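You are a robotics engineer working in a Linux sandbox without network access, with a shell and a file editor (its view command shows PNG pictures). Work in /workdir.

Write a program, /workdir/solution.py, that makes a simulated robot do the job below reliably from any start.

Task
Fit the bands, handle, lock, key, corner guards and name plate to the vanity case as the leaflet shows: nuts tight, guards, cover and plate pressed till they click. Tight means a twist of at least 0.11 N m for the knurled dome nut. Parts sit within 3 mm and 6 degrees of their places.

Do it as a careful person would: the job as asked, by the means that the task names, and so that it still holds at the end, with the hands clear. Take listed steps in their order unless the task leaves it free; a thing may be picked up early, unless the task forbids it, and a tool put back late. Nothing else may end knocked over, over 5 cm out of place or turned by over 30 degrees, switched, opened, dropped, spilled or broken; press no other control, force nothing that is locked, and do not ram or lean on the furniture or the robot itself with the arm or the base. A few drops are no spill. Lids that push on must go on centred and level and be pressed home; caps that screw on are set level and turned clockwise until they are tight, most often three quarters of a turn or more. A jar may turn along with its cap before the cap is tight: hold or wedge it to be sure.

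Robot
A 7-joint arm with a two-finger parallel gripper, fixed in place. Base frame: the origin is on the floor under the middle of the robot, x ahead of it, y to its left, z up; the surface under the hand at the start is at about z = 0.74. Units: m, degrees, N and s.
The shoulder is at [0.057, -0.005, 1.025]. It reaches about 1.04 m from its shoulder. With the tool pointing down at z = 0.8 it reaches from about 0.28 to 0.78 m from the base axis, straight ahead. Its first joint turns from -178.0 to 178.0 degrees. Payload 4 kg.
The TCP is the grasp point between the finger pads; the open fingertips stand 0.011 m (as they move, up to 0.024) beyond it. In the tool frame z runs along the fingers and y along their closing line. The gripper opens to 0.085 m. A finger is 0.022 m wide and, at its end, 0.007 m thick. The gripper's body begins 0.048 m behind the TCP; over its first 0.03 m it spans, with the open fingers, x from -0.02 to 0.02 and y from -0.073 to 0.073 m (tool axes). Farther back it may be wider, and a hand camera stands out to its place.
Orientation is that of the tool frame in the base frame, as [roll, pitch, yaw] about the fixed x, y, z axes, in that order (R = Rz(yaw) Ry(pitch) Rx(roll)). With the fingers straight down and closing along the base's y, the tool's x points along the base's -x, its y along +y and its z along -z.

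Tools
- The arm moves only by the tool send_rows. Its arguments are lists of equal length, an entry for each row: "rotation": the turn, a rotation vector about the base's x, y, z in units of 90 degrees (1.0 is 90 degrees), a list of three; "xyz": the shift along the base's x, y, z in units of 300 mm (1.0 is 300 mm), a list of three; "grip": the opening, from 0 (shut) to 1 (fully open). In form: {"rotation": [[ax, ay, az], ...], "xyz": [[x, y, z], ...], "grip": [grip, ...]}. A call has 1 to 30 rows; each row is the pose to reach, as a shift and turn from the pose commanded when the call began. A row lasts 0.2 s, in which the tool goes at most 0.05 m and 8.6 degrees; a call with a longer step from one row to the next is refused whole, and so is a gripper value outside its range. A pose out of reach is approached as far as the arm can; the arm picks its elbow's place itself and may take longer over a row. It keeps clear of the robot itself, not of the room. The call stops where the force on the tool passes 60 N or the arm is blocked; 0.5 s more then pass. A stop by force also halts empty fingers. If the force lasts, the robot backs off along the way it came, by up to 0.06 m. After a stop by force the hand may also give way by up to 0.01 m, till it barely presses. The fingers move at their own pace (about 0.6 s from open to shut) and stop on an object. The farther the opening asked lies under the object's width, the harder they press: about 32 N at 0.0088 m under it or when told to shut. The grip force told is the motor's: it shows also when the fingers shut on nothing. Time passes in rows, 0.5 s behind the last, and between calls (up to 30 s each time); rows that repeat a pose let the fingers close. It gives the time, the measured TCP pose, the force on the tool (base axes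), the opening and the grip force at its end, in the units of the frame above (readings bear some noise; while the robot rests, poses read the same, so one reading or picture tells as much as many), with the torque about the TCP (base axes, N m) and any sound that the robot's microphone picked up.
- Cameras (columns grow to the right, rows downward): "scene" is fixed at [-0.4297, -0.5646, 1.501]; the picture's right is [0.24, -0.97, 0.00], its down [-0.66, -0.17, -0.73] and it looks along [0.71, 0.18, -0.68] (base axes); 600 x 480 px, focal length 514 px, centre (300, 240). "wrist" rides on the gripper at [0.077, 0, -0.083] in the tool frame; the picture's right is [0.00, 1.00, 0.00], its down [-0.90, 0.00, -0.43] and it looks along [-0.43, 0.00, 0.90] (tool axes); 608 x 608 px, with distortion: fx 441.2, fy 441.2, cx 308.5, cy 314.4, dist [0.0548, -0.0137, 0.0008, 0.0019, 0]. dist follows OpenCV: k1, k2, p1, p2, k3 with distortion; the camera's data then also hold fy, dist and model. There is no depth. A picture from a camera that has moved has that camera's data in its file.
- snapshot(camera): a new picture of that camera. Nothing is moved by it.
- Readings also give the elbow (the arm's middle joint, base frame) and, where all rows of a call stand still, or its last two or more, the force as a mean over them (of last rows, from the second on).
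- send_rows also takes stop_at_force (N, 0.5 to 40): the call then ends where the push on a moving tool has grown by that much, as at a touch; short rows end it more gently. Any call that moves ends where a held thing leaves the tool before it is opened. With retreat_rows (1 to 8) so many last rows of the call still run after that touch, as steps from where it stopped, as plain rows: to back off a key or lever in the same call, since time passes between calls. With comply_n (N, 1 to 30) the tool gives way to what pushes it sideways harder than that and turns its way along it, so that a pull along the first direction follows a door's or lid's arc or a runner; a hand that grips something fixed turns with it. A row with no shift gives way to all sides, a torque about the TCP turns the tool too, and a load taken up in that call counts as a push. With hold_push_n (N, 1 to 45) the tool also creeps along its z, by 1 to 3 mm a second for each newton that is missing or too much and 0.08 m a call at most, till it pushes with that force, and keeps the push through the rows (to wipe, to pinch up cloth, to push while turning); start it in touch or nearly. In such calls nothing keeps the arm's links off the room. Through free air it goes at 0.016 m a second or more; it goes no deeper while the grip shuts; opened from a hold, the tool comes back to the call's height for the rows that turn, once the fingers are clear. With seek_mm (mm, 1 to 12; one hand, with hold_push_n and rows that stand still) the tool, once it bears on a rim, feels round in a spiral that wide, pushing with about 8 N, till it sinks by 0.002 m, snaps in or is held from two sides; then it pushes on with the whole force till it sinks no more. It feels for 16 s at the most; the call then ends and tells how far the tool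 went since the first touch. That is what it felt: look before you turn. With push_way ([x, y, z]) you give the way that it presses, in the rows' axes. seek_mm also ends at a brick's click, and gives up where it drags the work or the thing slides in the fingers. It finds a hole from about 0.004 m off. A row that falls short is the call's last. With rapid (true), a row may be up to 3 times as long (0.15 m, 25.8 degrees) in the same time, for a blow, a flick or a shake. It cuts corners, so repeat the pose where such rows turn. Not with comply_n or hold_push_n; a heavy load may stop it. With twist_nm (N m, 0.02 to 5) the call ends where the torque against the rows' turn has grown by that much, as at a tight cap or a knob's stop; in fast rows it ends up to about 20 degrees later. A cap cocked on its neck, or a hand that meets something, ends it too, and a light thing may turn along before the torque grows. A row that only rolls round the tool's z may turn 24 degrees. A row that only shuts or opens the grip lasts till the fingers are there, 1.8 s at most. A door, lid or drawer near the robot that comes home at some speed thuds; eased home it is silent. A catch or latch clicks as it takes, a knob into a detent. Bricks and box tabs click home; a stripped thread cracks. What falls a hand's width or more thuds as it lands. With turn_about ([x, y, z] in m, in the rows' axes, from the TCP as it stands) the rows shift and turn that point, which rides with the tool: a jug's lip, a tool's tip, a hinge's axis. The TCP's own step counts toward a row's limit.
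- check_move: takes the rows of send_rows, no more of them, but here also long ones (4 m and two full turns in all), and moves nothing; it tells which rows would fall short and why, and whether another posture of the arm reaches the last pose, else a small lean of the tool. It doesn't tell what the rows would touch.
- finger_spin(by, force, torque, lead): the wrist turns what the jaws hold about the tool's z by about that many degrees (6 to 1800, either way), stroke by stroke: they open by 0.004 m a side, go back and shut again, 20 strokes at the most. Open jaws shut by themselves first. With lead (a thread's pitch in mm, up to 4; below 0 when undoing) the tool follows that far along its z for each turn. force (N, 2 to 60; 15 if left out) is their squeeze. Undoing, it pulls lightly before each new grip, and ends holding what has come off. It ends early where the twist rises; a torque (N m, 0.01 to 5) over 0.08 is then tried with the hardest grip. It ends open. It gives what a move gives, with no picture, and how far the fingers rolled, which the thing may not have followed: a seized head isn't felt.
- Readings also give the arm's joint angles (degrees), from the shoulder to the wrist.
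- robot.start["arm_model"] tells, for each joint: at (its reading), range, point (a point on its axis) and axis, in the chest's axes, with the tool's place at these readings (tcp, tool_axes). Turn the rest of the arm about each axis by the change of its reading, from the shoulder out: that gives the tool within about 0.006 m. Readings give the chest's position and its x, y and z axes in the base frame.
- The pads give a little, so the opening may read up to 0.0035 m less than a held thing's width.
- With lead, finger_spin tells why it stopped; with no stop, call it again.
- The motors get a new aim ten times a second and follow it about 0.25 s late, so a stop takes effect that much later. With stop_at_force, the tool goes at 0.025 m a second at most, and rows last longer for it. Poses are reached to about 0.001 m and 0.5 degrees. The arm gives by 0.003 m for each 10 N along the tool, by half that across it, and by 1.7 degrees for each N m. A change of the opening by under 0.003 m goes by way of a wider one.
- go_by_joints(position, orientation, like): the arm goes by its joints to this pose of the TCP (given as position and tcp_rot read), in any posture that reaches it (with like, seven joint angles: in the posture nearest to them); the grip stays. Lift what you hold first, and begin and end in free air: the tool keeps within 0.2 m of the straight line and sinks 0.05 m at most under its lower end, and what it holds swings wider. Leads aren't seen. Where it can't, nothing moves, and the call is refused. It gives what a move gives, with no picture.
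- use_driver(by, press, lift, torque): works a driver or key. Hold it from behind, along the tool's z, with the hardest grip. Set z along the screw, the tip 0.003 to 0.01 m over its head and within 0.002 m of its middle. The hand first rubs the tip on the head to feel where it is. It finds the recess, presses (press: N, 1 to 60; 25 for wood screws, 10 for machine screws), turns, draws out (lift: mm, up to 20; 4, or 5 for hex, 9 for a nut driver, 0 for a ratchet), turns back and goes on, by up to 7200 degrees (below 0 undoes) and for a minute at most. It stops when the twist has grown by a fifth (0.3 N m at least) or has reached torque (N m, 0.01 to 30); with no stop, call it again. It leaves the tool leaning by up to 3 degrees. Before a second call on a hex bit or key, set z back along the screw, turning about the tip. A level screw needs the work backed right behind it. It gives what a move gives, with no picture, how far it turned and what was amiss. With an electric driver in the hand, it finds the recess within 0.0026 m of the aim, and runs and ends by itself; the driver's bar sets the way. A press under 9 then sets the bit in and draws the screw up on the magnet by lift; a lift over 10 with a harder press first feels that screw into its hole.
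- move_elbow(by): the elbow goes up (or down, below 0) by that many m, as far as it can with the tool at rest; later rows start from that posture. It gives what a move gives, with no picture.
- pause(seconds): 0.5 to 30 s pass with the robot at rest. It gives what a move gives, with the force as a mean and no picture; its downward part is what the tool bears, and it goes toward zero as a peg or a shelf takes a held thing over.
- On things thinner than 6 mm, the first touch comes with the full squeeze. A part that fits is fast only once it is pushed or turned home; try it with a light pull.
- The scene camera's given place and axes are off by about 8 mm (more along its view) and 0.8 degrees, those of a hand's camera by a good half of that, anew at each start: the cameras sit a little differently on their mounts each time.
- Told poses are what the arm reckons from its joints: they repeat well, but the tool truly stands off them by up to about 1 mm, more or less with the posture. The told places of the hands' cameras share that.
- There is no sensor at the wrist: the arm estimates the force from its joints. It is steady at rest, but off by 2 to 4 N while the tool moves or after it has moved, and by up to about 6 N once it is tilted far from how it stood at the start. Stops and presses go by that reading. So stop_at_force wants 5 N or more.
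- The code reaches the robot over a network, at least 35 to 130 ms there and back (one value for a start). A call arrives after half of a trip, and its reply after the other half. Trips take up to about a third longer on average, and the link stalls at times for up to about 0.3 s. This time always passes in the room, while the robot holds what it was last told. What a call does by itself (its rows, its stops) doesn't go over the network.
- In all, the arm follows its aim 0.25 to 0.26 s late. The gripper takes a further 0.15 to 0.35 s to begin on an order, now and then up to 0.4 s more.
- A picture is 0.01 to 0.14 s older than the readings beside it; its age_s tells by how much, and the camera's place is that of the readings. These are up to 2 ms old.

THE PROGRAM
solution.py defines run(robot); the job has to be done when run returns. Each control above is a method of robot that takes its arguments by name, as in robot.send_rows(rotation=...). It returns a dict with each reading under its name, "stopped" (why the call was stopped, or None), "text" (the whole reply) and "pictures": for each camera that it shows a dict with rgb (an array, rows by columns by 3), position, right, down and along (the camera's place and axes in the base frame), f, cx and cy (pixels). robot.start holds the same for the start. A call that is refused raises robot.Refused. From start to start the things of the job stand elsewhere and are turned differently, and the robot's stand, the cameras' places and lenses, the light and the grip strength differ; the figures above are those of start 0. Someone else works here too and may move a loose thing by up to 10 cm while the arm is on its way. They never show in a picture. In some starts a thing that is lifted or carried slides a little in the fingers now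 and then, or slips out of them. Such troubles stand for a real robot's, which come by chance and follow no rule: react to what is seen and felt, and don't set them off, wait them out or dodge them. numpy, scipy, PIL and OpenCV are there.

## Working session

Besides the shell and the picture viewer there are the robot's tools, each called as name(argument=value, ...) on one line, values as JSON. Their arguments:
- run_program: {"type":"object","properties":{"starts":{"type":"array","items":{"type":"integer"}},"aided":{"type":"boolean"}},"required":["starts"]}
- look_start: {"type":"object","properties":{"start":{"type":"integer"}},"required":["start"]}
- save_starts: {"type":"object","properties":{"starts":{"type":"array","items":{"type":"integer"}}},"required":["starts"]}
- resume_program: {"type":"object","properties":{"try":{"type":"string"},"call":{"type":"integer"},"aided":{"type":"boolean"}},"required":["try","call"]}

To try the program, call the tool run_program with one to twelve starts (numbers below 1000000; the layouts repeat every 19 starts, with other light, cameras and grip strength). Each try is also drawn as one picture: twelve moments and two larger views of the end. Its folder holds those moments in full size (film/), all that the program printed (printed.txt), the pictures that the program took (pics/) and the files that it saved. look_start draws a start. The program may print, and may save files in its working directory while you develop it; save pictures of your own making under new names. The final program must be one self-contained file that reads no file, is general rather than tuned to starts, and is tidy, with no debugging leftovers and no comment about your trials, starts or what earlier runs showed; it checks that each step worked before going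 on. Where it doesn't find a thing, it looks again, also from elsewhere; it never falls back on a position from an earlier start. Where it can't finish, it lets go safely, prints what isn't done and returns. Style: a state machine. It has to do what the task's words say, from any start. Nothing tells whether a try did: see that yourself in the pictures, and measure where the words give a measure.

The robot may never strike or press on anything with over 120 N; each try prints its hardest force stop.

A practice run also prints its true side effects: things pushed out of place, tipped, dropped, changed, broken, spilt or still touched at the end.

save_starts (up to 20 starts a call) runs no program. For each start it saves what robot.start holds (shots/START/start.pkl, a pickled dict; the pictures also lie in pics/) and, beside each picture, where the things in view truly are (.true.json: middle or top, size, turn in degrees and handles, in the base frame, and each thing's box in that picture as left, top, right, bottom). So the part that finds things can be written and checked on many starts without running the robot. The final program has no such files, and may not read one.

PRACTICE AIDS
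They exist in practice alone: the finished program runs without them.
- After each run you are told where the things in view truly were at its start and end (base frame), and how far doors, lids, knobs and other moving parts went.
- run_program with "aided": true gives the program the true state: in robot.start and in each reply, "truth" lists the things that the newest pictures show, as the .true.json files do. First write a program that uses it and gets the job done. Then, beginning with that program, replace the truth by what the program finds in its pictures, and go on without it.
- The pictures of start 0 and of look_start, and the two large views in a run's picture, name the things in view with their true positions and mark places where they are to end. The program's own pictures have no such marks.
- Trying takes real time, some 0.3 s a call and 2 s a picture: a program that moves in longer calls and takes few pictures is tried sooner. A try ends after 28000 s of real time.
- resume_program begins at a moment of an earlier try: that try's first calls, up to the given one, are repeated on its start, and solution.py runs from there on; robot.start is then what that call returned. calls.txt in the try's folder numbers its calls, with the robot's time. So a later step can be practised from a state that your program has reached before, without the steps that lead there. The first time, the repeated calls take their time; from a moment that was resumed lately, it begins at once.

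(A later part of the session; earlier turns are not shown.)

```bash
cd /workdir && cat src/h_job.py | head -330
```

```text
# ---------------------------------------------------------------- the job

class State(Enum):
    SURVEY = auto()         # find the case and the leaflet from high up
    CALIBRATE = auto()      # work out how the hand's camera sits, and find the parts
    CHOOSE = auto()         # choose the part for the leaflet's next step
    SEARCH = auto()         # look for a part whose place is not known
    INSPECT = auto()        # measure how the part lies
    PLAN = auto()           # choose a grasp and a seat
    PICK = auto()
    SET_ASIDE = auto()      # put the part down where it can be taken in a better way
    ALIGN = auto()          # bring the part over its seat by sight
    INSERT = auto()         # lower it by touch
    PRESS = auto()
    SCREW = auto()
    VERIFY = auto()
    REVIEW = auto()         # look the finished case over
    CENTRE = auto()
    RECOVER = auto()
    FINISH = auto()
    END = auto()


TABLE_GUESS = 0.74
SURVEY_HEIGHT = 0.48
SURVEY_STOPS = [(0.43, a) for a in (54, 18, -18, -54)] + [(0.70, a) for a in (-60, -36, -12, 12, 36, 60)]
CALIBRATION_STOPS = ((0.27, -140, 25), (0.25, -70, 8), (0.25, 0, 30), (0.22, 0, 0), (0.25, 70, 8), (0.27, 140, 25))
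PATIENCE = 10               # setbacks in one step after which the job is given up
TOLERANCE = 3 * MM, 6.0


class Job:
    """A state machine: each state is a method that gives the next state or raises Setback."""

    def __init__(self, robot):
        self.arm = Arm(robot)
        self.todo = list(LEAFLET_STEPS)
        self.table = None
        self.cast = np.zeros(2)
        self.views = []         # the latest pictures of what is being worked on
        self.part = None
        self.grasp = None
        self.step = None        # the leaflet's step that the part is on its way to, if it is not to be set aside
        self.held = None        # the pose of the part in the tool's frame
        self.last_seen = None   # where a part was before it went missing
        self.setbacks = self.reviews = 0
        self.attempts = 0       # at fitting the part as it is held now

    def run(self):
        state = State.SURVEY
        state = getattr(self, "first", state)  #DBG
        while state is not State.END:
            dbg("==", state.name, self.todo and self.todo[0][0].name); keep(self, state.name)  #DBG
            try:
                state = getattr(self, state.name.lower())()
            except (Setback, self.arm.robot.Refused) as setback:
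                dbg("SETBACK", state.name, self.todo and self.todo[0][0].name, setback)  #DBG
                self.setbacks += 1
                if state is State.FINISH:
                    state = State.END
                elif self.setbacks < PATIENCE:
                    state = State.RECOVER
                else:
                    print(f"Giving up: {setback}.")
                    state = State.FINISH
        if self.todo:
            print("Not done:", ", ".join(kind.name for kind, _ in self.todo))

    # ------------------------------------------------------------ looking

    def look(self):
        view = self.arm.look()
        view.balance(self.cast)
        return view

    def look_at(self, points, distance, count=2, without=None):
        """Pictures of the points from so many sides."""
        arm, views = self.arm, []
        for _ in range(count):
            T = viewpoint(points, distance, self.table.room(without), arm, [view.eye for view in views])
            arm.travel(T, self.table.room())
            if self.held is None and arm.asked < WIDE_OPEN:
                arm.grip(WIDE_OPEN)
            views.append(self.look())
        return views

    def sweep(self, middle):
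        """Pictures from high up of the table to both sides of a heading."""
        self.arm.line(moved(self.arm.aim, UP * max(TABLE_GUESS + 0.37 - self.arm.aim[2, 3], 0)))
        views = []
        for radius, bearing in SURVEY_STOPS:
            eye = shift(*SHOULDER[:2], TABLE_GUESS + SURVEY_HEIGHT) @ turn("z", middle + bearing) @ shift(radius)
            T = eye @ turn("z", -90) @ turn("x", 180) @ inv(CAMERA_MOUNT)
            if joints_for(T) is not None:
                self.arm.jump(T)
                views.append(self.look())
        return views

    def see_case(self, views, part=None):
        """Follow the case, which may have slid a little; tell if it shows about where it was."""
        table = self.table
        things = [thing for thing in table.mounted() + table.loose if thing.middle[2] > table.case.pose[2, 3] - 0.01]
        things += [part] if part else []
        if self.held is not None:
            things.append(Thing(self.part.shape, views[-1].tool @ self.held))
        views = [view.screened([planes for thing in things for planes in thing.planes]) for view in views]
        guess = table.standing(table.case.pose)
        found = fit(CASE, views, guess, leeway(0.7, 0.25, 0.05, 0.2))
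        if found.score < 0.7 and found.length > 300:
            guesses = [guess @ turn("z", a) for a in (0, -1, 1, -2, 2, -4, 4)]
            slid = home_in(CASE, views, guesses, 0.02, leeway(3, 0.25, 0.05, 1))
            found = slid if slid.score > found.score + 0.05 and slid.length > 300 else found
        dbg("case", found, inv(table.case.pose) @ found.pose)  #DBG
        seen = found.length > 100 and found.score > (0.5 if found.length > 300 else 0.7)
        if seen:
            table.case.pose = found.pose
        return seen

    def check_case(self):
        """Step back to see the whole case, and find it anew if it has been moved."""
        table = self.table
        for distance in (0.27, 0.42, 0.27):
            views = self.look_at(apply(table.case.pose, CASE.corners), distance, 1)
            if distance > 0.4:
                found = find_case(views, table.level)
                dbg("CASE ANEW", found)  #DBG
                if found.score > 0.25:
                    table.case.pose = table.standing(found.pose)
            elif self.see_case(views):
                return
        raise Setback("the case is not to be seen")

    def see_held(self, view):
        """Measure how the part sits in the fingers, where it may have slid or swung."""
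        part, pinch = self.part, self.grasp.pinch
        if not self.arm.holds(pinch.width):
            raise Setback(f"the {part.kind.name} is not in the fingers")
        guess = view.tool @ self.held
        middle = apply(guess, part.shape.middle)
        view = view.among_fingers(screens([self.table.case, *self.table.mounted()], view.eye, middle, part.shape.radius))
        if pinch.width < 3:
            return self.see_edge_on(view)
        axes = view.tool @ shift(*(self.held @ pinch.axes)[:3, 3])
        play = 0.3 if pinch.flat else 2

        def fit_from(T, along, deep, swing):
            return fit(part.shape, [view], T, np.r_[along * MM, 0.5 * MM, deep * MM, np.radians([play, swing, play])], axes=axes)

        slides = [axes @ shift(x * MM, 0, z * MM) @ turn("y", a) @ inv(axes) @ guess
                  for x, z, a in itertools.product(range(-9, 10, 3), range(-6, 7, 3), (-24, -14, -6, 0, 6, 14, 24))]
        slides.sort(key=lambda T: -nearness(part.shape, view, T))
        fits = [(fit_from(guess, 1, 0.05, 0.2), 0.11 * pinch.flat), (fit_from(guess, 2, 0.4, 3 if part.kind.symmetry else 0.3), 0.07)]
        fits += [(fit_from(T, 3, 1.5, 6), 0.0) for T in slides[:7]]
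        evidence = [agreement(part.shape, [view], f.pose, 2.5, (0.3, 1))[0] + likelier for f, likelier in fits]
        found, _ = fits[np.argmax(evidence)]
        dbg("held", found, inv(axes) @ found.pose @ inv(guess) @ axes, "alt", *evidence[:2], max(evidence[2:]))  #DBG
        if np.argmax(evidence) > 1: dbg("SLID", part.kind.name)  #DBG
        shot(view, [(part.shape, found.pose)], "held")  #DBG
        if found.score < 0.3:
            raise Setback(f"the {part.kind.name} does not sit in the fingers as it should")
        self.hold(inv(view.tool) @ found.pose)

    def see_edge_on(self, view):
        """The key shows only its edge between the pads, which tells no more than how far its tip has moved."""
        def evidence(x):
            share, length = agreement(self.part.shape, [view], view.tool @ shift(x * MM) @ self.held, 1.5)
            return (share - 0.33) * length + (x == 0) * (6 if self.attempts else 22)

        x = max(np.arange(-9, 9.1, 0.5), key=evidence)
        dbg("held edge on", float(x), "SLID" * bool(x))  #DBG
        self.hold(shift(x * MM) @ self.held)

    def see_holders(self, view):
        """How far the parts that this one goes into sit off their seats, as a move in the case's frame."""
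        table, places, offsets = self.table, [], []
        for holder, thing in zip(table.fitted, table.mounted()):
            if holder.kind is HOLDERS.get(self.part.kind):
                others = [table.case, Thing(self.part.shape, view.tool @ self.held), *table.mounted(holder)]
                seen = view.screened(screens(others, view.eye, thing.middle, thing.shape.radius))
                found = fit(thing.shape, [seen], table.case.pose @ holder.place, leeway(0.5, 0.03, 0.05, 1), (4, 3, 2))
                dbg("holder", found, inv(table.case.pose @ holder.place) @ found.pose, inv(holder.place) @ holder.pose)  #DBG
                at = inv(table.case.pose) @ found.pose if found.score > 0.5 else holder.pose
                places.append(holder.place[:2, 3])
                offsets.append(np.clip((at - holder.place)[:2, 3], -0.8 * MM, 0.8 * MM))
        if not places:
            return np.eye(4)
        span = places[-1] - places[0]
        return shift(*np.mean(offsets, axis=0)) @ turn("z", heading(span + offsets[-1] - offsets[0]) - heading(span))

    def see_fitted(self, part, views):
        """The fit of a part near its seat."""
        table = self.table
        place = table.case.pose @ part.place
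        others = [table.case, *table.loose, *table.mounted(part)]
        middle = apply(place, part.shape.middle)
        views = [view.screened(screens(others, view.eye, middle, part.shape.radius)) for view in views]
        if part.kind is KEY:
            fits = [fit(part.shape, views, place @ leaning, leeway(0.7, 0.4, 0.2, 0.3)) for leaning in KEY_LEANINGS]
        else:
            fits = [fit(part.shape, views, place @ shift(x * MM), leeway(2, 0.4, 0.4, 2)) for x in (0, -3, 3)]
        found = max(fits, key=lambda f: f.score + 0.03 * (f is fits[0]))
        dbg("fitted", part.kind.name, found, inv(place) @ found.pose)  #DBG
        shot(views[0], [(part.shape, found.pose), (CASE, table.case.pose)], "verify")  #DBG
        return found

    # ------------------------------------------------------------ states that find things

    def survey(self):
        scene = View(self.arm.robot.snapshot(camera="scene")["pictures"]["scene"])
        rough, = spot_oblong([scene], "red", TABLE_GUESS + CASE_SIZE[2] * MM, *CASE_SIZE[:2])
        self.views = self.sweep(heading((rough.pose if rough.score > 0.3 else self.arm.pose)[:3, 3] - SHOULDER))
        self.cast = self.cast + colour_cast(self.views)
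        for view in self.views:
            view.balance(self.cast)
        case = find_case(self.views, TABLE_GUESS)
        dbg("case", case)  #DBG
        if case.score < 0.2:
            raise Setback("the case is not to be seen")
        self.table = Table(case.pose)
        self.table.fixtures += find_leaflet(self.views, self.table.level)
        return State.CALIBRATE

    def calibrate(self):
        """Find how the hand's camera sits from pictures of the case, and then all things in the pictures so far."""
        case, room = self.table.case.pose, self.table.room()
        views, fits = [], []
        for distance, facing, tilt in CALIBRATION_STOPS:
            facing += heading(case[:3, 3] - SHOULDER)
            poses = [aimed(case[:3, 3], case[:3, 3] + d * (turn("z", facing) @ turn("y", a))[:3, 2], facing)
                     for d in (distance, distance + 0.05) for a in (tilt, tilt - 12, tilt + 12)]
            free = [T for T in poses if joints_for(T) is not None and room.clearance(T, WIDE_OPEN) > 45]
            if free:
                self.arm.travel(free[0], room)
                views.append(self.look())
                guesses = [moved(case, z * UP) @ turn("z", a + b) for z in (0, -0.008, 0.008) for a in (0, 180) for b in (0, -2, 2)]
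                fits.append(home_in(CASE, views[-1:], guesses, 0.025, leeway(10, 10, 2, 2)))
                dbg("calibration", fits[-1])  #DBG
        good = [(view, found.pose) for view, found in zip(views, fits) if found.score > 0.7]
        if len(good) < 4:
            raise Setback("the case is not where it was")
        self.arm.camera_error, case = hand_eye(*zip(*good))
        dbg("hand eye", self.arm.camera_error, case)  #DBG
        self.views += views
        for view in self.views:
            view.camera = view.tool @ CAMERA_MOUNT @ self.arm.camera_error
        self.table = table = Table(case)
        table.fixtures += find_leaflet(self.views, table.level)
        table.trays = find_trays(self.views, table.level)
        table.bare = floor_map(self.views, "table", table.level) > 0
        table.take_stock(self.views)
        dbg("stock", len(table.fixtures), len(table.trays), len(table.loose), *table.loose)  #DBG
        return State.CHOOSE

    def choose(self):
        if not self.todo:
            return State.REVIEW
        parts = [part for part in self.table.loose if part.kind is self.todo[0][0]]
        if not parts or self.last_seen is not None:
            return State.SEARCH
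        on_case = self.table.case.pose[2, 3] - 0.02
        self.part = max(parts, key=lambda part: part.score - 0.2 * len(part.failed) + (part.middle[2] > on_case))
        return State.INSPECT

    def search(self):
        table, kind = self.table, self.todo[0][0]
        missing = table.missing(kind)
        for views in self.search_pictures(kind):
            table.take_stock(views)
            dbg("stock", *table.loose)  #DBG
            if table.missing(kind) < max(missing, 1):
                return State.CHOOSE
        raise Setback(f"a {kind.name} is not to be seen")

    def search_pictures(self, kind):
        """Pictures to look for a part in: round its last place, of the whole table, and of all that is like it."""
        table, views = self.table, []
        place, self.last_seen = self.last_seen, None
        if place is not None:
            around = np.r_[place[:2], table.ground(place) + 0.01] + ring(0.07, 0, sides=8)
            views += self.look_at(around, 0.32, 3)
            yield views
        views += self.sweep(heading(table.case.pose[:3, 3] - SHOULDER) + wrap(11 * self.setbacks + 11, 36))
        yield views
        doubtful = [part for part in table.loose if part.kind.material == kind.material and part.score < 0.7]
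        table.loose = [part for part in table.loose if part not in doubtful]
        blots = sorted(table.blots(views, kind.material), key=lambda blot: abs(np.log(blot.size / kind.shape.radius / 2)))
        visited = []
        for blot in blots:
            if len(visited) < 8 and all(np.linalg.norm(blot.place - other) > 0.06 for other in visited):
                visited.append(blot.place)
                with contextlib.suppress(Setback):
                    yield self.look_at(blot.place + ring(kind.shape.radius, 0, sides=8), 0.2 + 0.8 * kind.shape.radius)

    def inspect(self):
        part, table = self.part, self.table
        self.views = self.look_at(apply(part.pose, part.shape.corners), 0.165 + 0.8 * part.shape.radius, 2, part)
        found = table.match(part.kind, self.views, part.middle, 0.01, without=part, hint=part.pose)
        dbg("match", part.kind.name, found)  #DBG
        if found.score < RECOGNISED - 0.05:
            table.loose.remove(part)
            table.mirages.append(part)
            self.last_seen = part.middle
            raise Setback(f"the {part.kind.name} is not where it was")
        part.pose, part.score = table.refine(part, self.views, found.pose).pose, found.score
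        return State.PLAN

    def seats(self):
        """The poses, with costs, at which the part may be fitted."""
        return [(T, 0.0) for kind, place in self.todo if kind is self.part.kind
                for T in kind.twins(self.table.case.pose @ place)]

    def plan(self):
        part, table = self.part, self.table
        case, room = table.case.pose, table.room(part)
        grasp = direct = best_grasp(part.kind, [(part.pose, 0.0)], self.seats(), room, part.failed)
        if direct.cost > (20 if part.kind is KEY else 4 + 3 * part.set_aside) and part.set_aside < 8:
            grasp = interim_grasp(part.kind, part.pose, table.free_spots(part), self.seats(), room, part.failed) or direct
        if grasp.goal is None:
            part.score -= 0.3
            raise Setback(f"there is no way to take the {part.kind.name}")
        self.grasp, self.step = grasp, None
        if grasp is direct:
            self.step = min((step for step in self.todo if step[0] is part.kind),
                            key=lambda step: gap(case @ step[1], grasp.goal)[0])
            part.place = inv(case) @ grasp.goal
            if part.kind is NUT:
                start = inv(case) @ stroke_start(case @ self.step[1], room) @ inv(grasp.tool)
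                part.place = pose(start[:3, :3], part.place[:3, 3])
        dbg("grasp", part.kind.name, float(grasp.pinch.width), grasp.tool, float(grasp.opening), grasp.cost, direct.cost, self.step and self.step[1], grasp.goal)  #DBG
        return State.PICK
```

```bash
cd /workdir && cat src/h_job.py | tail -n +331
```

```text
    # ------------------------------------------------------------ states that handle a part

    def hold(self, held):
        self.held = held
        self.arm.load = None if held is None else apply(held, self.part.shape.corners)

    def let_go(self):
        arm = self.arm
        self.part.pose = arm.pose @ self.held
        arm.grip(self.grasp.pinch.width + LET_GO)
        self.hold(None)
        self.table.loose.append(self.part)
        arm.line(arm.aim @ shift(z=-0.035), step=0.012)

    def pick(self):
        arm, part, grasp, table = self.arm, self.part, self.grasp, self.table
        width = grasp.pinch.width
        part.failed.append(grasp.tool)
        arm.grip(grasp.opening)
        arm.travel(part.pose @ grasp.tool @ shift(z=-0.035), table.room())
        view = self.look()
        found = table.refine(part, [view, *self.views], part.pose)
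        share, length = agreement(part.shape, table.unblocked([view], part.middle, part.shape.radius, part), found.pose, 2)
        dbg("before grasp", found, (share, length))  #DBG
        if length > 40 and share < 0.4:
            raise Setback(f"the {part.kind.name} has been moved")
        part.pose = found.pose
        take = part.pose @ grasp.tool
        arm.line(take @ shift(z=-0.018))
        if arm.feel(take, 8, 0.004) and gap(arm.pose, take)[0] > 2 * MM:
            raise Setback("the fingers have met something")
        if grasp.pinch.under and table.room(part).clearance(take, width) < 1.6:
            arm.grip(width + 2.5)
            arm.feel(moved(arm.aim, -3 * MM * UP), 5)
        dbg("at grasp", inv(take) @ arm.pose)  #DBG
        arm.grip(width - 10)
        if not arm.holds(width):
            raise Setback(f"the fingers have missed the {part.kind.name}")
        table.loose.remove(part)
        self.hold(shift(z=(inv(arm.pose) @ take)[2, 3]) @ inv(grasp.tool))
        self.attempts = 0
        if arm.feel(moved(arm.aim, 0.03 * UP), 8, 0.005):
            if self.step is None or gap(part.pose, table.case.pose @ part.place)[0] > 6 * MM:
                self.let_go()
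                raise Setback(f"the {part.kind.name} is stuck")
            arm.line(take)
            if part.kind is NUT:
                return State.SCREW
            self.let_go()
            return State.VERIFY
        if not arm.holds(width):
            raise Setback(f"the {part.kind.name} is not in the fingers")
        part.failed.pop()
        return State.ALIGN if self.step else State.SET_ASIDE

    def set_aside(self):
        arm, goal = self.arm, self.grasp.goal
        arm.travel(moved(goal @ inv(self.held), 0.035 * UP), self.table.room())
        if not self.attempts:
            self.see_held(self.look())
        arm.line(moved(goal @ inv(self.held), (0.03 if self.attempts else 0.012) * UP))
        arm.feel(moved(goal @ inv(self.held), -0.014 * UP), 5)
        self.part.set_aside += 1
        self.let_go()
        return State.INSPECT

    def over_seat(self, height):
        """The tool's pose with the part so high (mm) over its seat; a guard comes in from outside its corner."""
        aside = np.clip(height / 12, 0, 1.7) * MM if self.part.kind is GUARD else 0
        return self.grasp.goal @ shift(aside, aside, height * MM) @ inv(self.held)

    def height(self):
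        """How high (mm) the held part is over its seat."""
        return (inv(self.grasp.goal) @ self.arm.pose @ self.held)[2, 3] / MM

    def leeway_up(self):
        """How high (mm) over its seat the part may come to a stop and yet be in."""
        kind = self.part.kind
        return NUT_TRAVEL + 3.3 if kind is NUT else 1.5 if kind.fastening else max(1.5, kind.entry / 3)

    def align(self):
        arm, part, grasp, table = self.arm, self.part, self.grasp, self.table
        grasp.goal, checked = table.case.pose @ part.place, False
        for height in part.kind.entry + np.array([45, 6, 6, 6, 6]):
            arm.travel(self.over_seat(height), table.room())
            view = self.look()
            self.see_held(view)
            if not self.see_case([view]) and not checked:
                self.check_case()
                checked = True
            grasp.goal = table.case.pose @ self.see_holders(view) @ part.place
            if best_place(inv(self.held), [(grasp.goal, 0.0)], table.room(), grasp.pinch.width, {0: 6},
                          self.leeway_up() + 1, 0.0, FULL_SPAN)[1] is None:
                self.attempts += 1
                raise Setback(f"the {part.kind.name} cannot be fitted as it is held")
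            distance, angle = gap(self.over_seat(height), arm.aim)
            if height < part.kind.entry + 10 and distance < 2.5 * MM and angle < 3:
                return State.INSERT
        raise Setback(f"the {part.kind.name} does not keep still")

    def insert(self):
        arm, kind = self.arm, self.part.kind
        seated = self.leeway_up()
        arm.clicks = 0
        arm.line(self.over_seat(kind.entry + 3))
        arm.feel(self.over_seat(-4), 6)
        dbg("lowered", kind.name, inv(self.grasp.goal) @ arm.pose @ self.held, arm.clicks, arm.stopped[:20])  #DBG
        if not arm.clicks and self.height() > seated:
            arm.push(8, seek_mm=2 + min(self.setbacks, 2) + (kind is KEY))
            dbg("SOUGHT", kind.name, inv(self.grasp.goal) @ arm.pose @ self.held, arm.clicks, arm.stopped)  #DBG
        if not arm.clicks and kind is not NUT:
            self.see_held(self.look())
            dbg("seated", inv(self.grasp.goal) @ arm.pose @ self.held)  #DBG
            if self.height() > seated + 0.8 or kind.misfit(arm.pose @ self.held, self.grasp.goal)[1] > TOLERANCE[1]:
                raise Setback(f"the {kind.name} does not go in")
        if kind.fastening:
            return State.SCREW if kind.fastening == "screw" else State.PRESS
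        if kind is HANDLE:
            arm.feel(self.over_seat(self.height() + 0.7), 8, 0.001)
        self.let_go()
        return State.VERIFY

    def press(self):
        """Press the part till it clicks: first as it is held, then with the fingertips on top of it."""
        arm = self.arm
        for force in (10, 18):
            if not arm.clicks:
                arm.push(force)
                dbg("PUSHED", force, self.height(), arm.clicks)  #DBG
        holding = arm.pose
        self.let_go()
        if not arm.clicks:
            above = arm.aim
            arm.grip(self.grasp.pinch.width - 14)
            arm.feel(holding, 6, 0.004)
            for force in (15, 25, 35):
                if not arm.clicks:
                    arm.push(force)
                    dbg("PRESSED", force, inv(holding) @ arm.pose, arm.clicks)  #DBG
            arm.line(above, step=0.012)
        if not arm.clicks:
            raise Setback(f"the {self.part.kind.name} has not clicked")
        return State.VERIFY

    def screw(self):
        """Run the nut down and tighten it, and feel from its height whether it has come home.

        The fingers alone slip on the nut before it is safely tight, so for the last strokes their tips
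        press the bridge down; the stack then springs back against the nut.
        """
        arm, part = self.arm, self.part
        opening = NUT_WIDTH + LET_GO
        place = self.table.case.pose @ part.place
        start = pose((place @ self.grasp.tool)[:3, :3], apply(place, (fingertip(NUT_WIDTH) + 2.5) * MM * UP))
        arm.push(4, STROKE)
        arm.grip(opening)
        self.hold(None)
        part.pose = place
        self.table.loose.append(part)
        rest = NUT_TRAVEL
        while True:
            for height in np.arange(rest, -THREAD_PITCH / 2, -THREAD_PITCH * 3 * STROKE / 360):
                arm.line(moved(start, max(height, 0) * MM * UP))
                arm.ratchet(3, STROKE, opening)
            for _ in range(2):
                arm.line(moved(start, -2 * MM * UP))
                arm.grip(0)
                bridge = arm.push(8, STROKE - 4)[2, 3]
                arm.grip(opening)
                arm.line(moved(start, 0.5 * MM * UP) @ turn("z", STROKE - 4))
            arm.line(start)
            arm.ratchet(2, STROKE, opening)
            arm.line(moved(start, 0.02 * UP))
            arm.grip(0)
            arm.feel(moved(start, 0.008 * UP), 5)
            before, rest = rest, (arm.push(5)[2, 3] - bridge) / MM - NUT_HEIGHT
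            dbg("nut rest", rest, (bridge - start[2, 3]) / MM)  #DBG
            arm.line(moved(start, 0.035 * UP), step=0.012)
            arm.grip(opening)
            if -1 < rest < 0.1 or abs(rest) < 1 and before - rest < 0.25:
                return State.VERIFY
            if rest < -1 or before - rest < 0.25:
                part.pose = moved(place, rest * MM * UP)
                raise Setback("the nut has not taken the thread")

    def verify(self):
        part, table = self.part, self.table
        table.loose.remove(part)
        try:
            for count in (2, 3) if part.kind is KEY else (0, 2):
                corners = apply(part.pose, part.shape.corners)
                views = self.look_at(corners, 0.18 + 0.6 * part.shape.radius, count) or [self.look()]
                self.see_case(views, part)
                found = self.see_fitted(part, views)
                distance, angle = part.kind.misfit(found.pose, table.case.pose @ part.place)
                if found.score > 0.5 and distance < TOLERANCE[0] - 0.5 * MM and angle < TOLERANCE[1] - 1:
                    break
            else:
                raise Setback(f"the {part.kind.name} does not sit in its place")
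        except Setback:
            table.loose.append(part)
            raise
        part.pose = inv(table.case.pose) @ found.pose
        table.fitted.append(part)
        self.todo = [step for step in self.todo if step is not self.step]
        self.setbacks = 0
        return State.CHOOSE

    def review(self):
        """See that all parts are still in their places; the handle and the key are free to have moved."""
        table = self.table
        views = self.look_at(apply(table.case.pose, CASE.corners), 0.27, 3)
        self.see_case(views)
        self.reviews += 1
        for part in table.fitted:
            found = self.see_fitted(part, views)
            off = inv(table.case.pose @ part.place) @ found.pose
            if part.kind is HANDLE and abs(off[0, 3]) > 1.5 * MM and found.score > 0.5 and self.reviews < 3:
                self.part, part.pose = part, inv(table.case.pose) @ found.pose
                return State.CENTRE
            if part.kind is KEY and self.reviews < 3 and (found.score < 0.4 or gap(off, np.eye(4))[1] > TOLERANCE[1] - 1):
                self.part, part.pose, self.step = part, found.pose, (KEY, part.place)
                table.fitted.remove(part)
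                table.loose.append(part)
                self.todo.append(self.step)
                return State.VERIFY
        return State.FINISH

    def centre(self):
        """Slide the handle back to the middle of its saddles."""
        arm, part, table = self.arm, self.part, self.table
        at, goal = table.case.pose @ part.pose, table.case.pose @ part.place
        grasp = self.grasp = best_grasp(part.kind, [(at, 0.0)], [(goal, 0.0)], table.room(part))
        if grasp.goal is None:
            raise Setback("there is no way to take the handle")
        arm.grip(grasp.opening)
        arm.travel(at @ grasp.tool @ shift(z=-0.035), table.room())
        if not arm.feel(at @ grasp.tool, 8, 0.004):
            arm.grip(grasp.pinch.width - 10)
            arm.feel(moved(arm.aim, -(inv(goal) @ at)[0, 3] * goal[:3, 0]), 6, 0.001)
            arm.grip(grasp.opening)
        arm.line(arm.aim @ shift(z=-0.035), step=0.012)
        return State.REVIEW

    # ------------------------------------------------------------ states for when something has gone wrong

    def recover(self):
        """Back away, and go on with the part that is still in the hand or else with empty fingers."""
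        arm, table = self.arm, self.table
        if table is None or table.bare is None:
            return State.SURVEY
        arm.rest()
        if self.held is not None and arm.opening < arm.asked + 0.9:
            self.last_seen = apply(arm.pose @ self.held, self.part.shape.middle)
            self.hold(None)
        if self.held is None:
            if table.room().clearance(arm.pose, arm.opening) < 15:
                arm.grip(max(arm.opening + 4, self.grasp and self.grasp.opening or 0))
                arm.line(arm.aim @ shift(z=-0.04), step=0.012)
            return State.CHOOSE
        if table.room().clearance(arm.pose, arm.opening, arm.load) < 15:
            arm.feel(moved(arm.aim, 0.04 * UP), 10, 0.005)
        self.attempts += 1
        if self.step and self.attempts < 3:
            return State.ALIGN
        tumble = Tumble(self.part.kind, self.part.pose)
        spots = [(place, cost + 3 * (np.linalg.norm(place - self.grasp.goal[:3, 3]) < 0.05))
                 for place, cost in table.free_spots(self.part)]
        self.grasp.goal = tumble.goal(inv(self.held), arm.opening, spots, self.seats(), table.room())
        self.step = None
        return State.FINISH if self.grasp.goal is None else State.SET_ASIDE

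    def finish(self):
        """Put down what is still in the hand, and take the hand clear of everything."""
        arm = self.arm
        if self.held is not None:
            arm.feel(moved(arm.aim, (self.table.level - arm.aim[2, 3]) * UP), 5, 0.005)
            self.let_go()
        arm.line(moved(arm.aim, np.clip(TABLE_GUESS + 0.25 - arm.aim[2, 3], 0, 0.15) * UP))
        return State.END


def run(robot):
    Job(robot).run()
```

```bash
cd /workdir && cat src/g_find.py
```

```text
# ---------------------------------------------------------------- finding the things on the table

WOOD_TINT = np.array([0.23, 0.42])
CELL = 0.01
FLOOR_GRID = np.dstack(np.meshgrid(np.arange(-0.8, 1.3, CELL), np.arange(-1.2, 1.2, CELL), 0.0))


def colour_cast(views):
    """How far the camera's colours are off, judged by the trays."""
    wood = np.hstack([view.tints()[:2, view.material("wood") & view.open > 0] for view in views])
    return np.median(wood, axis=1) - WOOD_TINT if wood.size > 20000 else np.zeros(2)


def floor_map(views, material, z):
    """For each cell of a level, the pictures that show the material there less those that show another, over all."""
    votes = counts = 0
    for view in views:
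        pixels = view.project(FLOOR_GRID + z * UP)
        seen = view.shows(pixels)
        votes = votes + seen * (2.0 * view.shows(pixels, view.material(material)) - 1)
        counts = counts + seen
    return np.float32(votes / np.maximum(counts, 1))


def spot(views, material, level, inside, outside, count=1, facing=180):
    """Rough poses at which the inside points (mm) of a big thing show its material and the outside ones don't.

    The thing's x points away from the robot, to within facing degrees.
    """
    maps = {z: floor_map(views, material, level + z * MM) for z in {*inside[:, 2], *outside[:, 2]}}
    maps = {z: np.where(votes == 0, 0.2, (votes + 1) / 2) for z, votes in maps.items()}
    spins = np.arange(0, 360, 4)
    scores = np.zeros((len(spins), *FLOOR_GRID.shape[:2]), np.float32)
    for score, spin in zip(scores, spins):
        for points, weight in ((inside, 1.0), (outside, -0.6)):
            for (x, y, _), z in zip(np.round(apply(turn("z", spin), points) * MM / CELL).astype(int), points[:, 2]):
                score += np.roll(maps[z], (-y, -x), (0, 1)) * (weight / len(points))
        score[np.abs(wrap(heading((FLOOR_GRID - SHOULDER).T).T - spin)) > facing] = -1
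    found = []
    for _ in range(count):
        k, row, column = np.unravel_index(scores.argmax(), scores.shape)
        found.append(Fit(shift(*FLOOR_GRID[row, column, :2], level) @ turn("z", spins[k]), scores.max()))
        scores[:, np.linalg.norm(FLOOR_GRID - FLOOR_GRID[row, column], axis=2) < 0.24] = -1
    return found


def spot_oblong(views, material, level, length, width, count=1):
    steps = np.linspace(-1, 1, 5)
    lattice = np.array([[a, b, 0] for a in steps for b in steps])
    rim = lattice[np.abs(lattice).max(axis=1) == 1]
    return spot(views, material, level, lattice * (length / 2 - 10, width / 2 - 10, 0),
                rim * (length / 2 + 10, width / 2 + 10, 0), count)


def best_views(shape, T, views, count):
    """The pictures that show the most of a thing."""
    lengths = [view.outline(shape, T)[3].sum() for view in views]
    return [views[i] for i in np.argsort(lengths)[::-1][:count] if lengths[i] > 0.3 * max(lengths)]


def home_in(shape, views, guesses, radius, sigma, slack=5):
    """The best fit of a big thing that is within the radius of one of the guesses."""
    views = best_views(shape, guesses[0], views, 3)
    starts = search(shape, views[0], guesses, radius, slack) if views else []
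    fits = [fit(shape, views, start.pose, sigma, (12, 8, 8, 5, 3, 2)) for start in starts]
    return max(fits, key=lambda f: f.score, default=Fit(guesses[0]))


def find_case(views, table):
    rough, = spot_oblong(views, "red", table + CASE_SIZE[2] * MM, *CASE_SIZE[:2])
    guesses = [rough.pose @ turn("z", a + b) for a in (0, 180) for b in range(-12, 13, 2)]
    return home_in(CASE, views, guesses, 0.04, leeway(10, 10, 0.5, 3))


def find_leaflet(views, table):
    def on_board(places):
        return apply(LEAFLET_LEAN, [(0, y, z) for y, z in places]).round()

    heights = (10, 60, 120, 180, 240)
    inside = on_board(itertools.product(np.linspace(-200, 200, 13), heights))
    outside = np.vstack([on_board(itertools.product((-230, 230), heights)), [(-20, y, 0) for y in range(-200, 201, 50)]])
    rough, = spot(views, "print", table, inside, outside, facing=70)
    traced = [view.traced(view.material("print")) for view in views]
    guesses = [rough.pose @ turn("z", a) for a in range(-10, 11, 2)]
    found = home_in(LEAFLET, traced, guesses, 0.04, leeway(20, 0.3, 0.05, 3), 9)
    dbg("leaflet", rough, found)  #DBG
    return [Thing(LEAFLET_STAND, found.pose if found.score > 0.3 else rough.pose)] if rough.score > 0.4 else []


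def find_trays(views, table):
    trays = []
    for rough in spot_oblong(views, "wood", table + 9 * MM, *np.ptp(BOARD, axis=0)[:2], count=2):
        guesses = [moved(rough.pose, -9 * MM * UP) @ turn("z", a + b) for a in (0, 180) for b in range(-6, 7, 2)]
        fits = [(home_in(shape, views, guesses, 0.025, leeway(10, 0.5, 0.1, 3)), shape) for shape in (RAIL_TRAY, BLOCK_TRAY)]
        found, shape = max(fits, key=lambda item: item[0].score)
        if found.score > 0.4:
            trays.append(Thing(shape, found.pose))
    return trays


def hand_eye(views, cases):
    """How the hand's camera sits off its told place, and the case's pose, from the case as each picture has it."""
    seen = [inv(view.camera) @ T for view, T in zip(views, cases)]
    level = shift(*cases[0][:3, 3]) @ turn("z", heading(cases[0][:3, 0]))

    def misses(x):
        errors = [inv(level @ nudge(x[6:])) @ view.tool @ CAMERA_MOUNT @ nudge(x[:6]) @ C for view, C in zip(views, seen)]
        return np.r_[np.ravel([np.r_[E[:3, 3], rotvec(E)] / leeway(0.3, 0.3, 0.1, 0.05) for E in errors]),
                     x / np.r_[leeway(5, 8, 0.5, 0.5), leeway(50, 50, 0.15, 5)]]

    x = least_squares(misses, np.zeros(12), x_scale=1e-3, loss="soft_l1").x
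    return nudge(x[:6]), level @ nudge(x[6:])


@dataclass(eq=False)
class Part(Thing):
    kind: Kind = None
    score: float = 0.0
    failed: list = field(default_factory=list)      # the grasps that have not worked
    place: np.ndarray = None                        # its seat in the case's frame
    set_aside: int = 0                              # how often it has been put down to be taken anew


@dataclass
class Blot:
    """A patch of one material in a picture."""
    view: View
    pixels: tuple
    place: np.ndarray
    size: float
    area: float     # mm squared

    def lies_on(self, things):
        return self.view.cover_of([solid for thing in things for solid in thing.solids])[self.pixels].mean() > 0.2


class Table:
    """What is known of the things on the table."""

    def __init__(self, case):
        self.case = Thing(CASE_BODY, case)
        self.level = case[2, 3] - CASE_SIZE[2] * MM
        self.trays, self.loose, self.fitted = [], [], []
        self.fixtures = [Thing(ROBOT_STAND, shift(*SHOULDER))]
        self.bare = None
        self.mirages = []       # parts that a closer look has not borne out

    def standing(self, T):
        """The pose next to T in which the case stands level on the table."""
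        return shift(*T[:2, 3], self.level + CASE_SIZE[2] * MM) @ turn("z", heading(T[:3, 0]))

    def mounted(self, without=None):
        return [Thing(part.shape, self.case.pose @ part.pose) for part in self.fitted if part is not without]

    def room(self, without=None):
        things = [self.case, *self.fixtures, *self.trays, *self.loose, *self.mounted(without)]
        return Room(self.level, [thing for thing in things if thing is not without])

    def unblocked(self, views, middle, radius, without=None):
        """The pictures that face a place, with all that may stand before it as screens."""
        things = [t for t in (self.case, *self.fixtures, *self.loose, *self.mounted()) if t is not without]
        return [view.screened(screens(things, view.eye, middle, radius)) for view in views
                if view.shows(view.project(middle + ring(radius / 2, 0, sides=6))).any()]

    def ground(self, place):
        """The height of what a thing at that place would lie on."""
        for thing, top in ((self.case, CASE_SIZE[2]), *((tray, 9) for tray in self.trays)):
            if depth_outside(thing.planes[0], np.r_[place[:2], self.level + 4 * MM]) < 0:
                return self.level + top * MM
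        return self.level

    def merit(self, kind, views, found):
        """How well a fit explains the pictures: by its edges, and by filling a patch of its material."""
        fill, overlap = [], []
        for view in views:
            cover = view.cover_of([apply(found.pose, solid) for solid in kind.shape.solids]) & view.open
            patch = view.material(kind.material)
            both = np.count_nonzero(cover & patch)
            around = cv2.dilate(cover, np.ones((15, 15), np.uint8)) & patch
            fill.append(both / (np.count_nonzero(cover) + 1))
            overlap.append(both / (np.count_nonzero(cover | around) + 1))
        corners = apply(found.pose, kind.shape.corners)
        sunk = max(self.level - corners[:, 2].min(), -depth_outside(self.case.planes[0], corners).min())
        return (2 * found.score + max(overlap)) / 3 * min(max(fill) / 0.6, 1) - max(sunk / MM - 4, 0) / 30

    def match(self, kind, views, place, radius, without=None, hint=None, lead=None):
        """The best fit of a kind of part lying within the radius of a place.

        Where a hint tells how it is expected to lie there, its edges will do without its colour.
        """
        views = self.unblocked(views, place, kind.shape.radius + radius, without)
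        foot = shift(*place[:2], self.ground(place))
        views = best_views(kind.shape, foot @ kind.lying(0, 0), views, 3)
        if not views:
            return Fit(foot)
        lead = lead or views[0]
        step = min(15, round(0.3 / kind.shape.radius))
        slack = 2 * round(0.0016 * lead.focal[0] / np.linalg.norm(lead.eye - place)) + 1
        alike = [thing for part, thing in zip(self.loose + self.fitted, self.loose + self.mounted())
                 if part.kind.material == kind.material and part is not without
                 and np.linalg.norm(thing.middle - place) < radius + kind.shape.radius + thing.shape.radius]
        unexplained = lead.open & ~lead.halo_of([solid for thing in alike for solid in thing.solids]) if alike else None
        starts = [] if hint is None else [hint]
        for rests, count in ((kind.rests[:1], 2), (kind.rests[1:], 3)):
            guesses = [foot @ turn("z", a) @ kind.lying(tilt, side) for tilt, side in rests
                       for a in range(0, 360 if tilt % 180 else int(kind.symmetry) or 1, step)]
            starts += [start.pose for start in search(kind.shape, lead, guesses, radius, slack, count, unexplained)]
        fits = [fit(kind.shape, views, T, leeway(6, 6, 6, 8), (10, 8, 5, 3, 2)) for T in starts]
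        cores = np.array([solid.mean(axis=0) for solid in kind.shape.solids])
        fits = [found for found in fits if all(depth_outside(planes, apply(found.pose, cores)).min() > 0
                                               for thing in alike for planes in thing.planes)]
        for found in fits:
            unusual = lean(found.pose[:3, 2]) > kind.rests[0][0] + 35
            by_edges = 0 if hint is None else found.score + kind.faintness - 0.2
            found.score = max(self.merit(kind, views, found), by_edges) - 0.04 * unusual
        return max(fits, key=lambda f: f.score, default=Fit(foot))

    def refine(self, part, views, guess):
        """The pose of a loose part, taken to lie flat unless the pictures speak against it."""
        views = self.unblocked(views, part.middle, part.shape.radius, part)
        guesses = [guess @ shift(y=y * MM) for y in ((0, -2, 2) if part.kind is KEY else (0,))]
        free = max((fit(part.shape, views, T, leeway(2, 2, 4, 4), (5, 3, 2, 2)) for T in guesses), key=lambda f: f.score)
        up = free.pose[:3, :3] @ max(part.kind.resting_ups, key=lambda up: up @ free.pose[2, :3])
        middle = shift(*apply(free.pose, part.shape.middle))
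        level = middle @ righting(up) @ inv(middle) @ free.pose
        flat = fit(part.shape, views, level, leeway(2, 2, 0.02, 4), (4, 3, 2))
        dbg("refine", free, flat)  #DBG
        shot(views[0], [(part.shape, free.pose)], "refine")  #DBG
        return flat if lean(up) < 7 and flat.score > free.score - 0.025 else free

    def blots(self, views, material):
        """The patches of a material that no known thing accounts for."""
        known = [solid for thing in (*self.fixtures, *self.loose, *self.mounted()) for solid in thing.solids]
        known += [apply(self.case.pose, solid) for solid in CASE_TRIM]
        found = []
        for view in views:
            ahead = [solid for solid in known if apply(inv(view.camera), solid)[:, 2].max() > 0.05]
            mask = view.material(material) & ~view.halo_of(ahead)
            count, labels, stats, centres = cv2.connectedComponentsWithStats(mask)
            for k in range(1, count):
                place = view.on_level(centres[k], self.case.pose[2, 3] + 0.008)
                if self.ground(place) < self.level + 0.05:
                    place = view.on_level(centres[k], self.level + 0.015)
                scale = np.linalg.norm(place - view.eye) / view.focal[0]
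                size, area = np.hypot(*stats[k, 2:4]) * scale, stats[k, 4] * (scale / MM) ** 2
                if area > 90 and size < 0.35 and self.over_table(place):
                    cut = np.any(cv2.dilate(np.uint8(labels == k), None) > view.open)
                    found.append((scale + cut, Blot(view, np.nonzero(labels == k), place, size, area)))
        return [blot for _, blot in sorted(found, key=cost_of)]

    def outlying(self, places):
        """How far places are outside the area between the case, the trays and the leaflet."""
        standing = np.vstack([apply(t.pose, t.shape.corners) for t in (self.case, *self.trays, *self.fixtures[1:])])
        rim = ConvexHull(standing[:, :2]).equations
        return (places[..., :2] @ rim[:, :2].T + rim[:, 2]).max(axis=-1)

    def over_table(self, place):
        near = np.linalg.norm(FLOOR_GRID[..., :2] - place[:2], axis=2) < 0.05
        within_reach = np.linalg.norm((place - SHOULDER)[:2]) < 1.0
        return within_reach and (self.outlying(place) < 0.01 or self.bare[near].mean() > 0.15)

    def free_spots(self, part):
        """A few places within easy reach where there is room for the part and the hand, with their costs."""
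        inland = cv2.erode(np.uint8(self.bare), np.ones((9, 9), np.uint8)) > 0
        for tray in self.trays:
            inland |= depth_outside(tray.planes[0], FLOOR_GRID + (self.level + 4 * MM) * UP) < 0
        inland &= self.outlying(FLOOR_GRID) < -0.03
        cells = FLOOR_GRID[inland] + (self.level + 4 * MM) * UP
        points = self.room(part).points
        space = cKDTree(points[:, :2]).query(cells[:, :2])[0] - part.shape.radius
        walls = cKDTree(points[points[:, 2] > self.level + 0.06, :2]).query(cells[:, :2])[0]
        for thing in (self.case, *self.fixtures):
            space[depth_outside(thing.planes[0], cells) < 0] = 0
        reach = np.linalg.norm((cells - SHOULDER)[:, :2], axis=1)
        cost = ((reach - 0.5) / 0.16) ** 2 + 0.02 / np.maximum(space, 1e-4) + (0.07 / (walls + 1e-4)) ** 2
        spots = []
        while len(spots) < 3 and cost.min(initial=9) < 5:
            cell = cells[cost.argmin()]
            spots.append((np.r_[cell[:2], self.ground(cell)], cost.min()))
            cost[np.linalg.norm(cells - cell, axis=1) < 0.09] = 9
        return spots

    def missing(self, kind):
        return (sum(k is kind for k, _ in LEAFLET_STEPS)
                - sum(part.kind is kind for part in self.loose + self.fitted))

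    def take_stock(self, views):
        """Add the parts that show in the pictures and are not yet known."""
        for tray, (kind, place) in itertools.product(self.trays, TRAY_SEATS.items()):
            if tray.shape is BLOCK_TRAY and self.missing(kind) > 0:
                found = fit(kind.shape, [view.screened(tray.planes) for view in views], tray.pose @ place,
                            leeway(1.5, 0.5, 2, 2), (4, 3, 2))
                if found.score + kind.faintness > RECOGNISED and found.length > 40:
                    self.admit(Part(kind.shape, found.pose, kind, found.score + kind.faintness))
        for material in ("brass", "dark", "leather", "steel", "label"):
            kinds = [kind for kind in dict.fromkeys(k for k, _ in LEAFLET_STEPS[len(self.fitted):]) if kind.material == material]
            if any(self.missing(kind) > 0 for kind in kinds):
                tried = []
                while self.recognise(views, kinds, self.blots(views, material), tried):
                    pass
        self.loose.sort(key=lambda part: part.score)
        for part in list(self.loose):
            if self.missing(part.kind) < 0:
                self.loose.remove(part)

    def recognise(self, views, kinds, blots, tried):
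        """Add the parts that the blots turn out to be, and note the places of the other blots as tried."""
        new = []
        for blot in blots:
            if blot.lies_on(new) or sum(np.linalg.norm(blot.place - place) < 0.02 for place in tried) > 1:
                continue
            fits = [(self.match(kind, views, blot.place, min(abs(blot.size / 2 - kind.shape.radius) + 0.015, 0.08),
                                lead=blot.view), kind)
                    for kind in kinds if blot.area > 0.12 * (kind.shape.radius / MM) ** 2]
            found, kind = max(fits, key=lambda item: item[0].score, default=(Fit(None), None))
            if found.score > RECOGNISED and self.admit(Part(kind.shape, found.pose, kind, found.score)):
                new.append(self.loose[-1])
            else:
                tried.append(blot.place)
        return new

    def admit(self, part):
        """Add a part, unless another is there already or closer looks have spoken against it."""
        def near(other):
            return np.linalg.norm(other.middle - part.middle) < 0.012

        doubts = sum(near(other) and other.kind is part.kind for other in self.mirages)
        if any(map(near, self.loose)) or doubts and part.score < RECOGNISED + 0.12 * doubts:
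            return False
        self.loose.append(part)
        return True


RECOGNISED = 0.5
```

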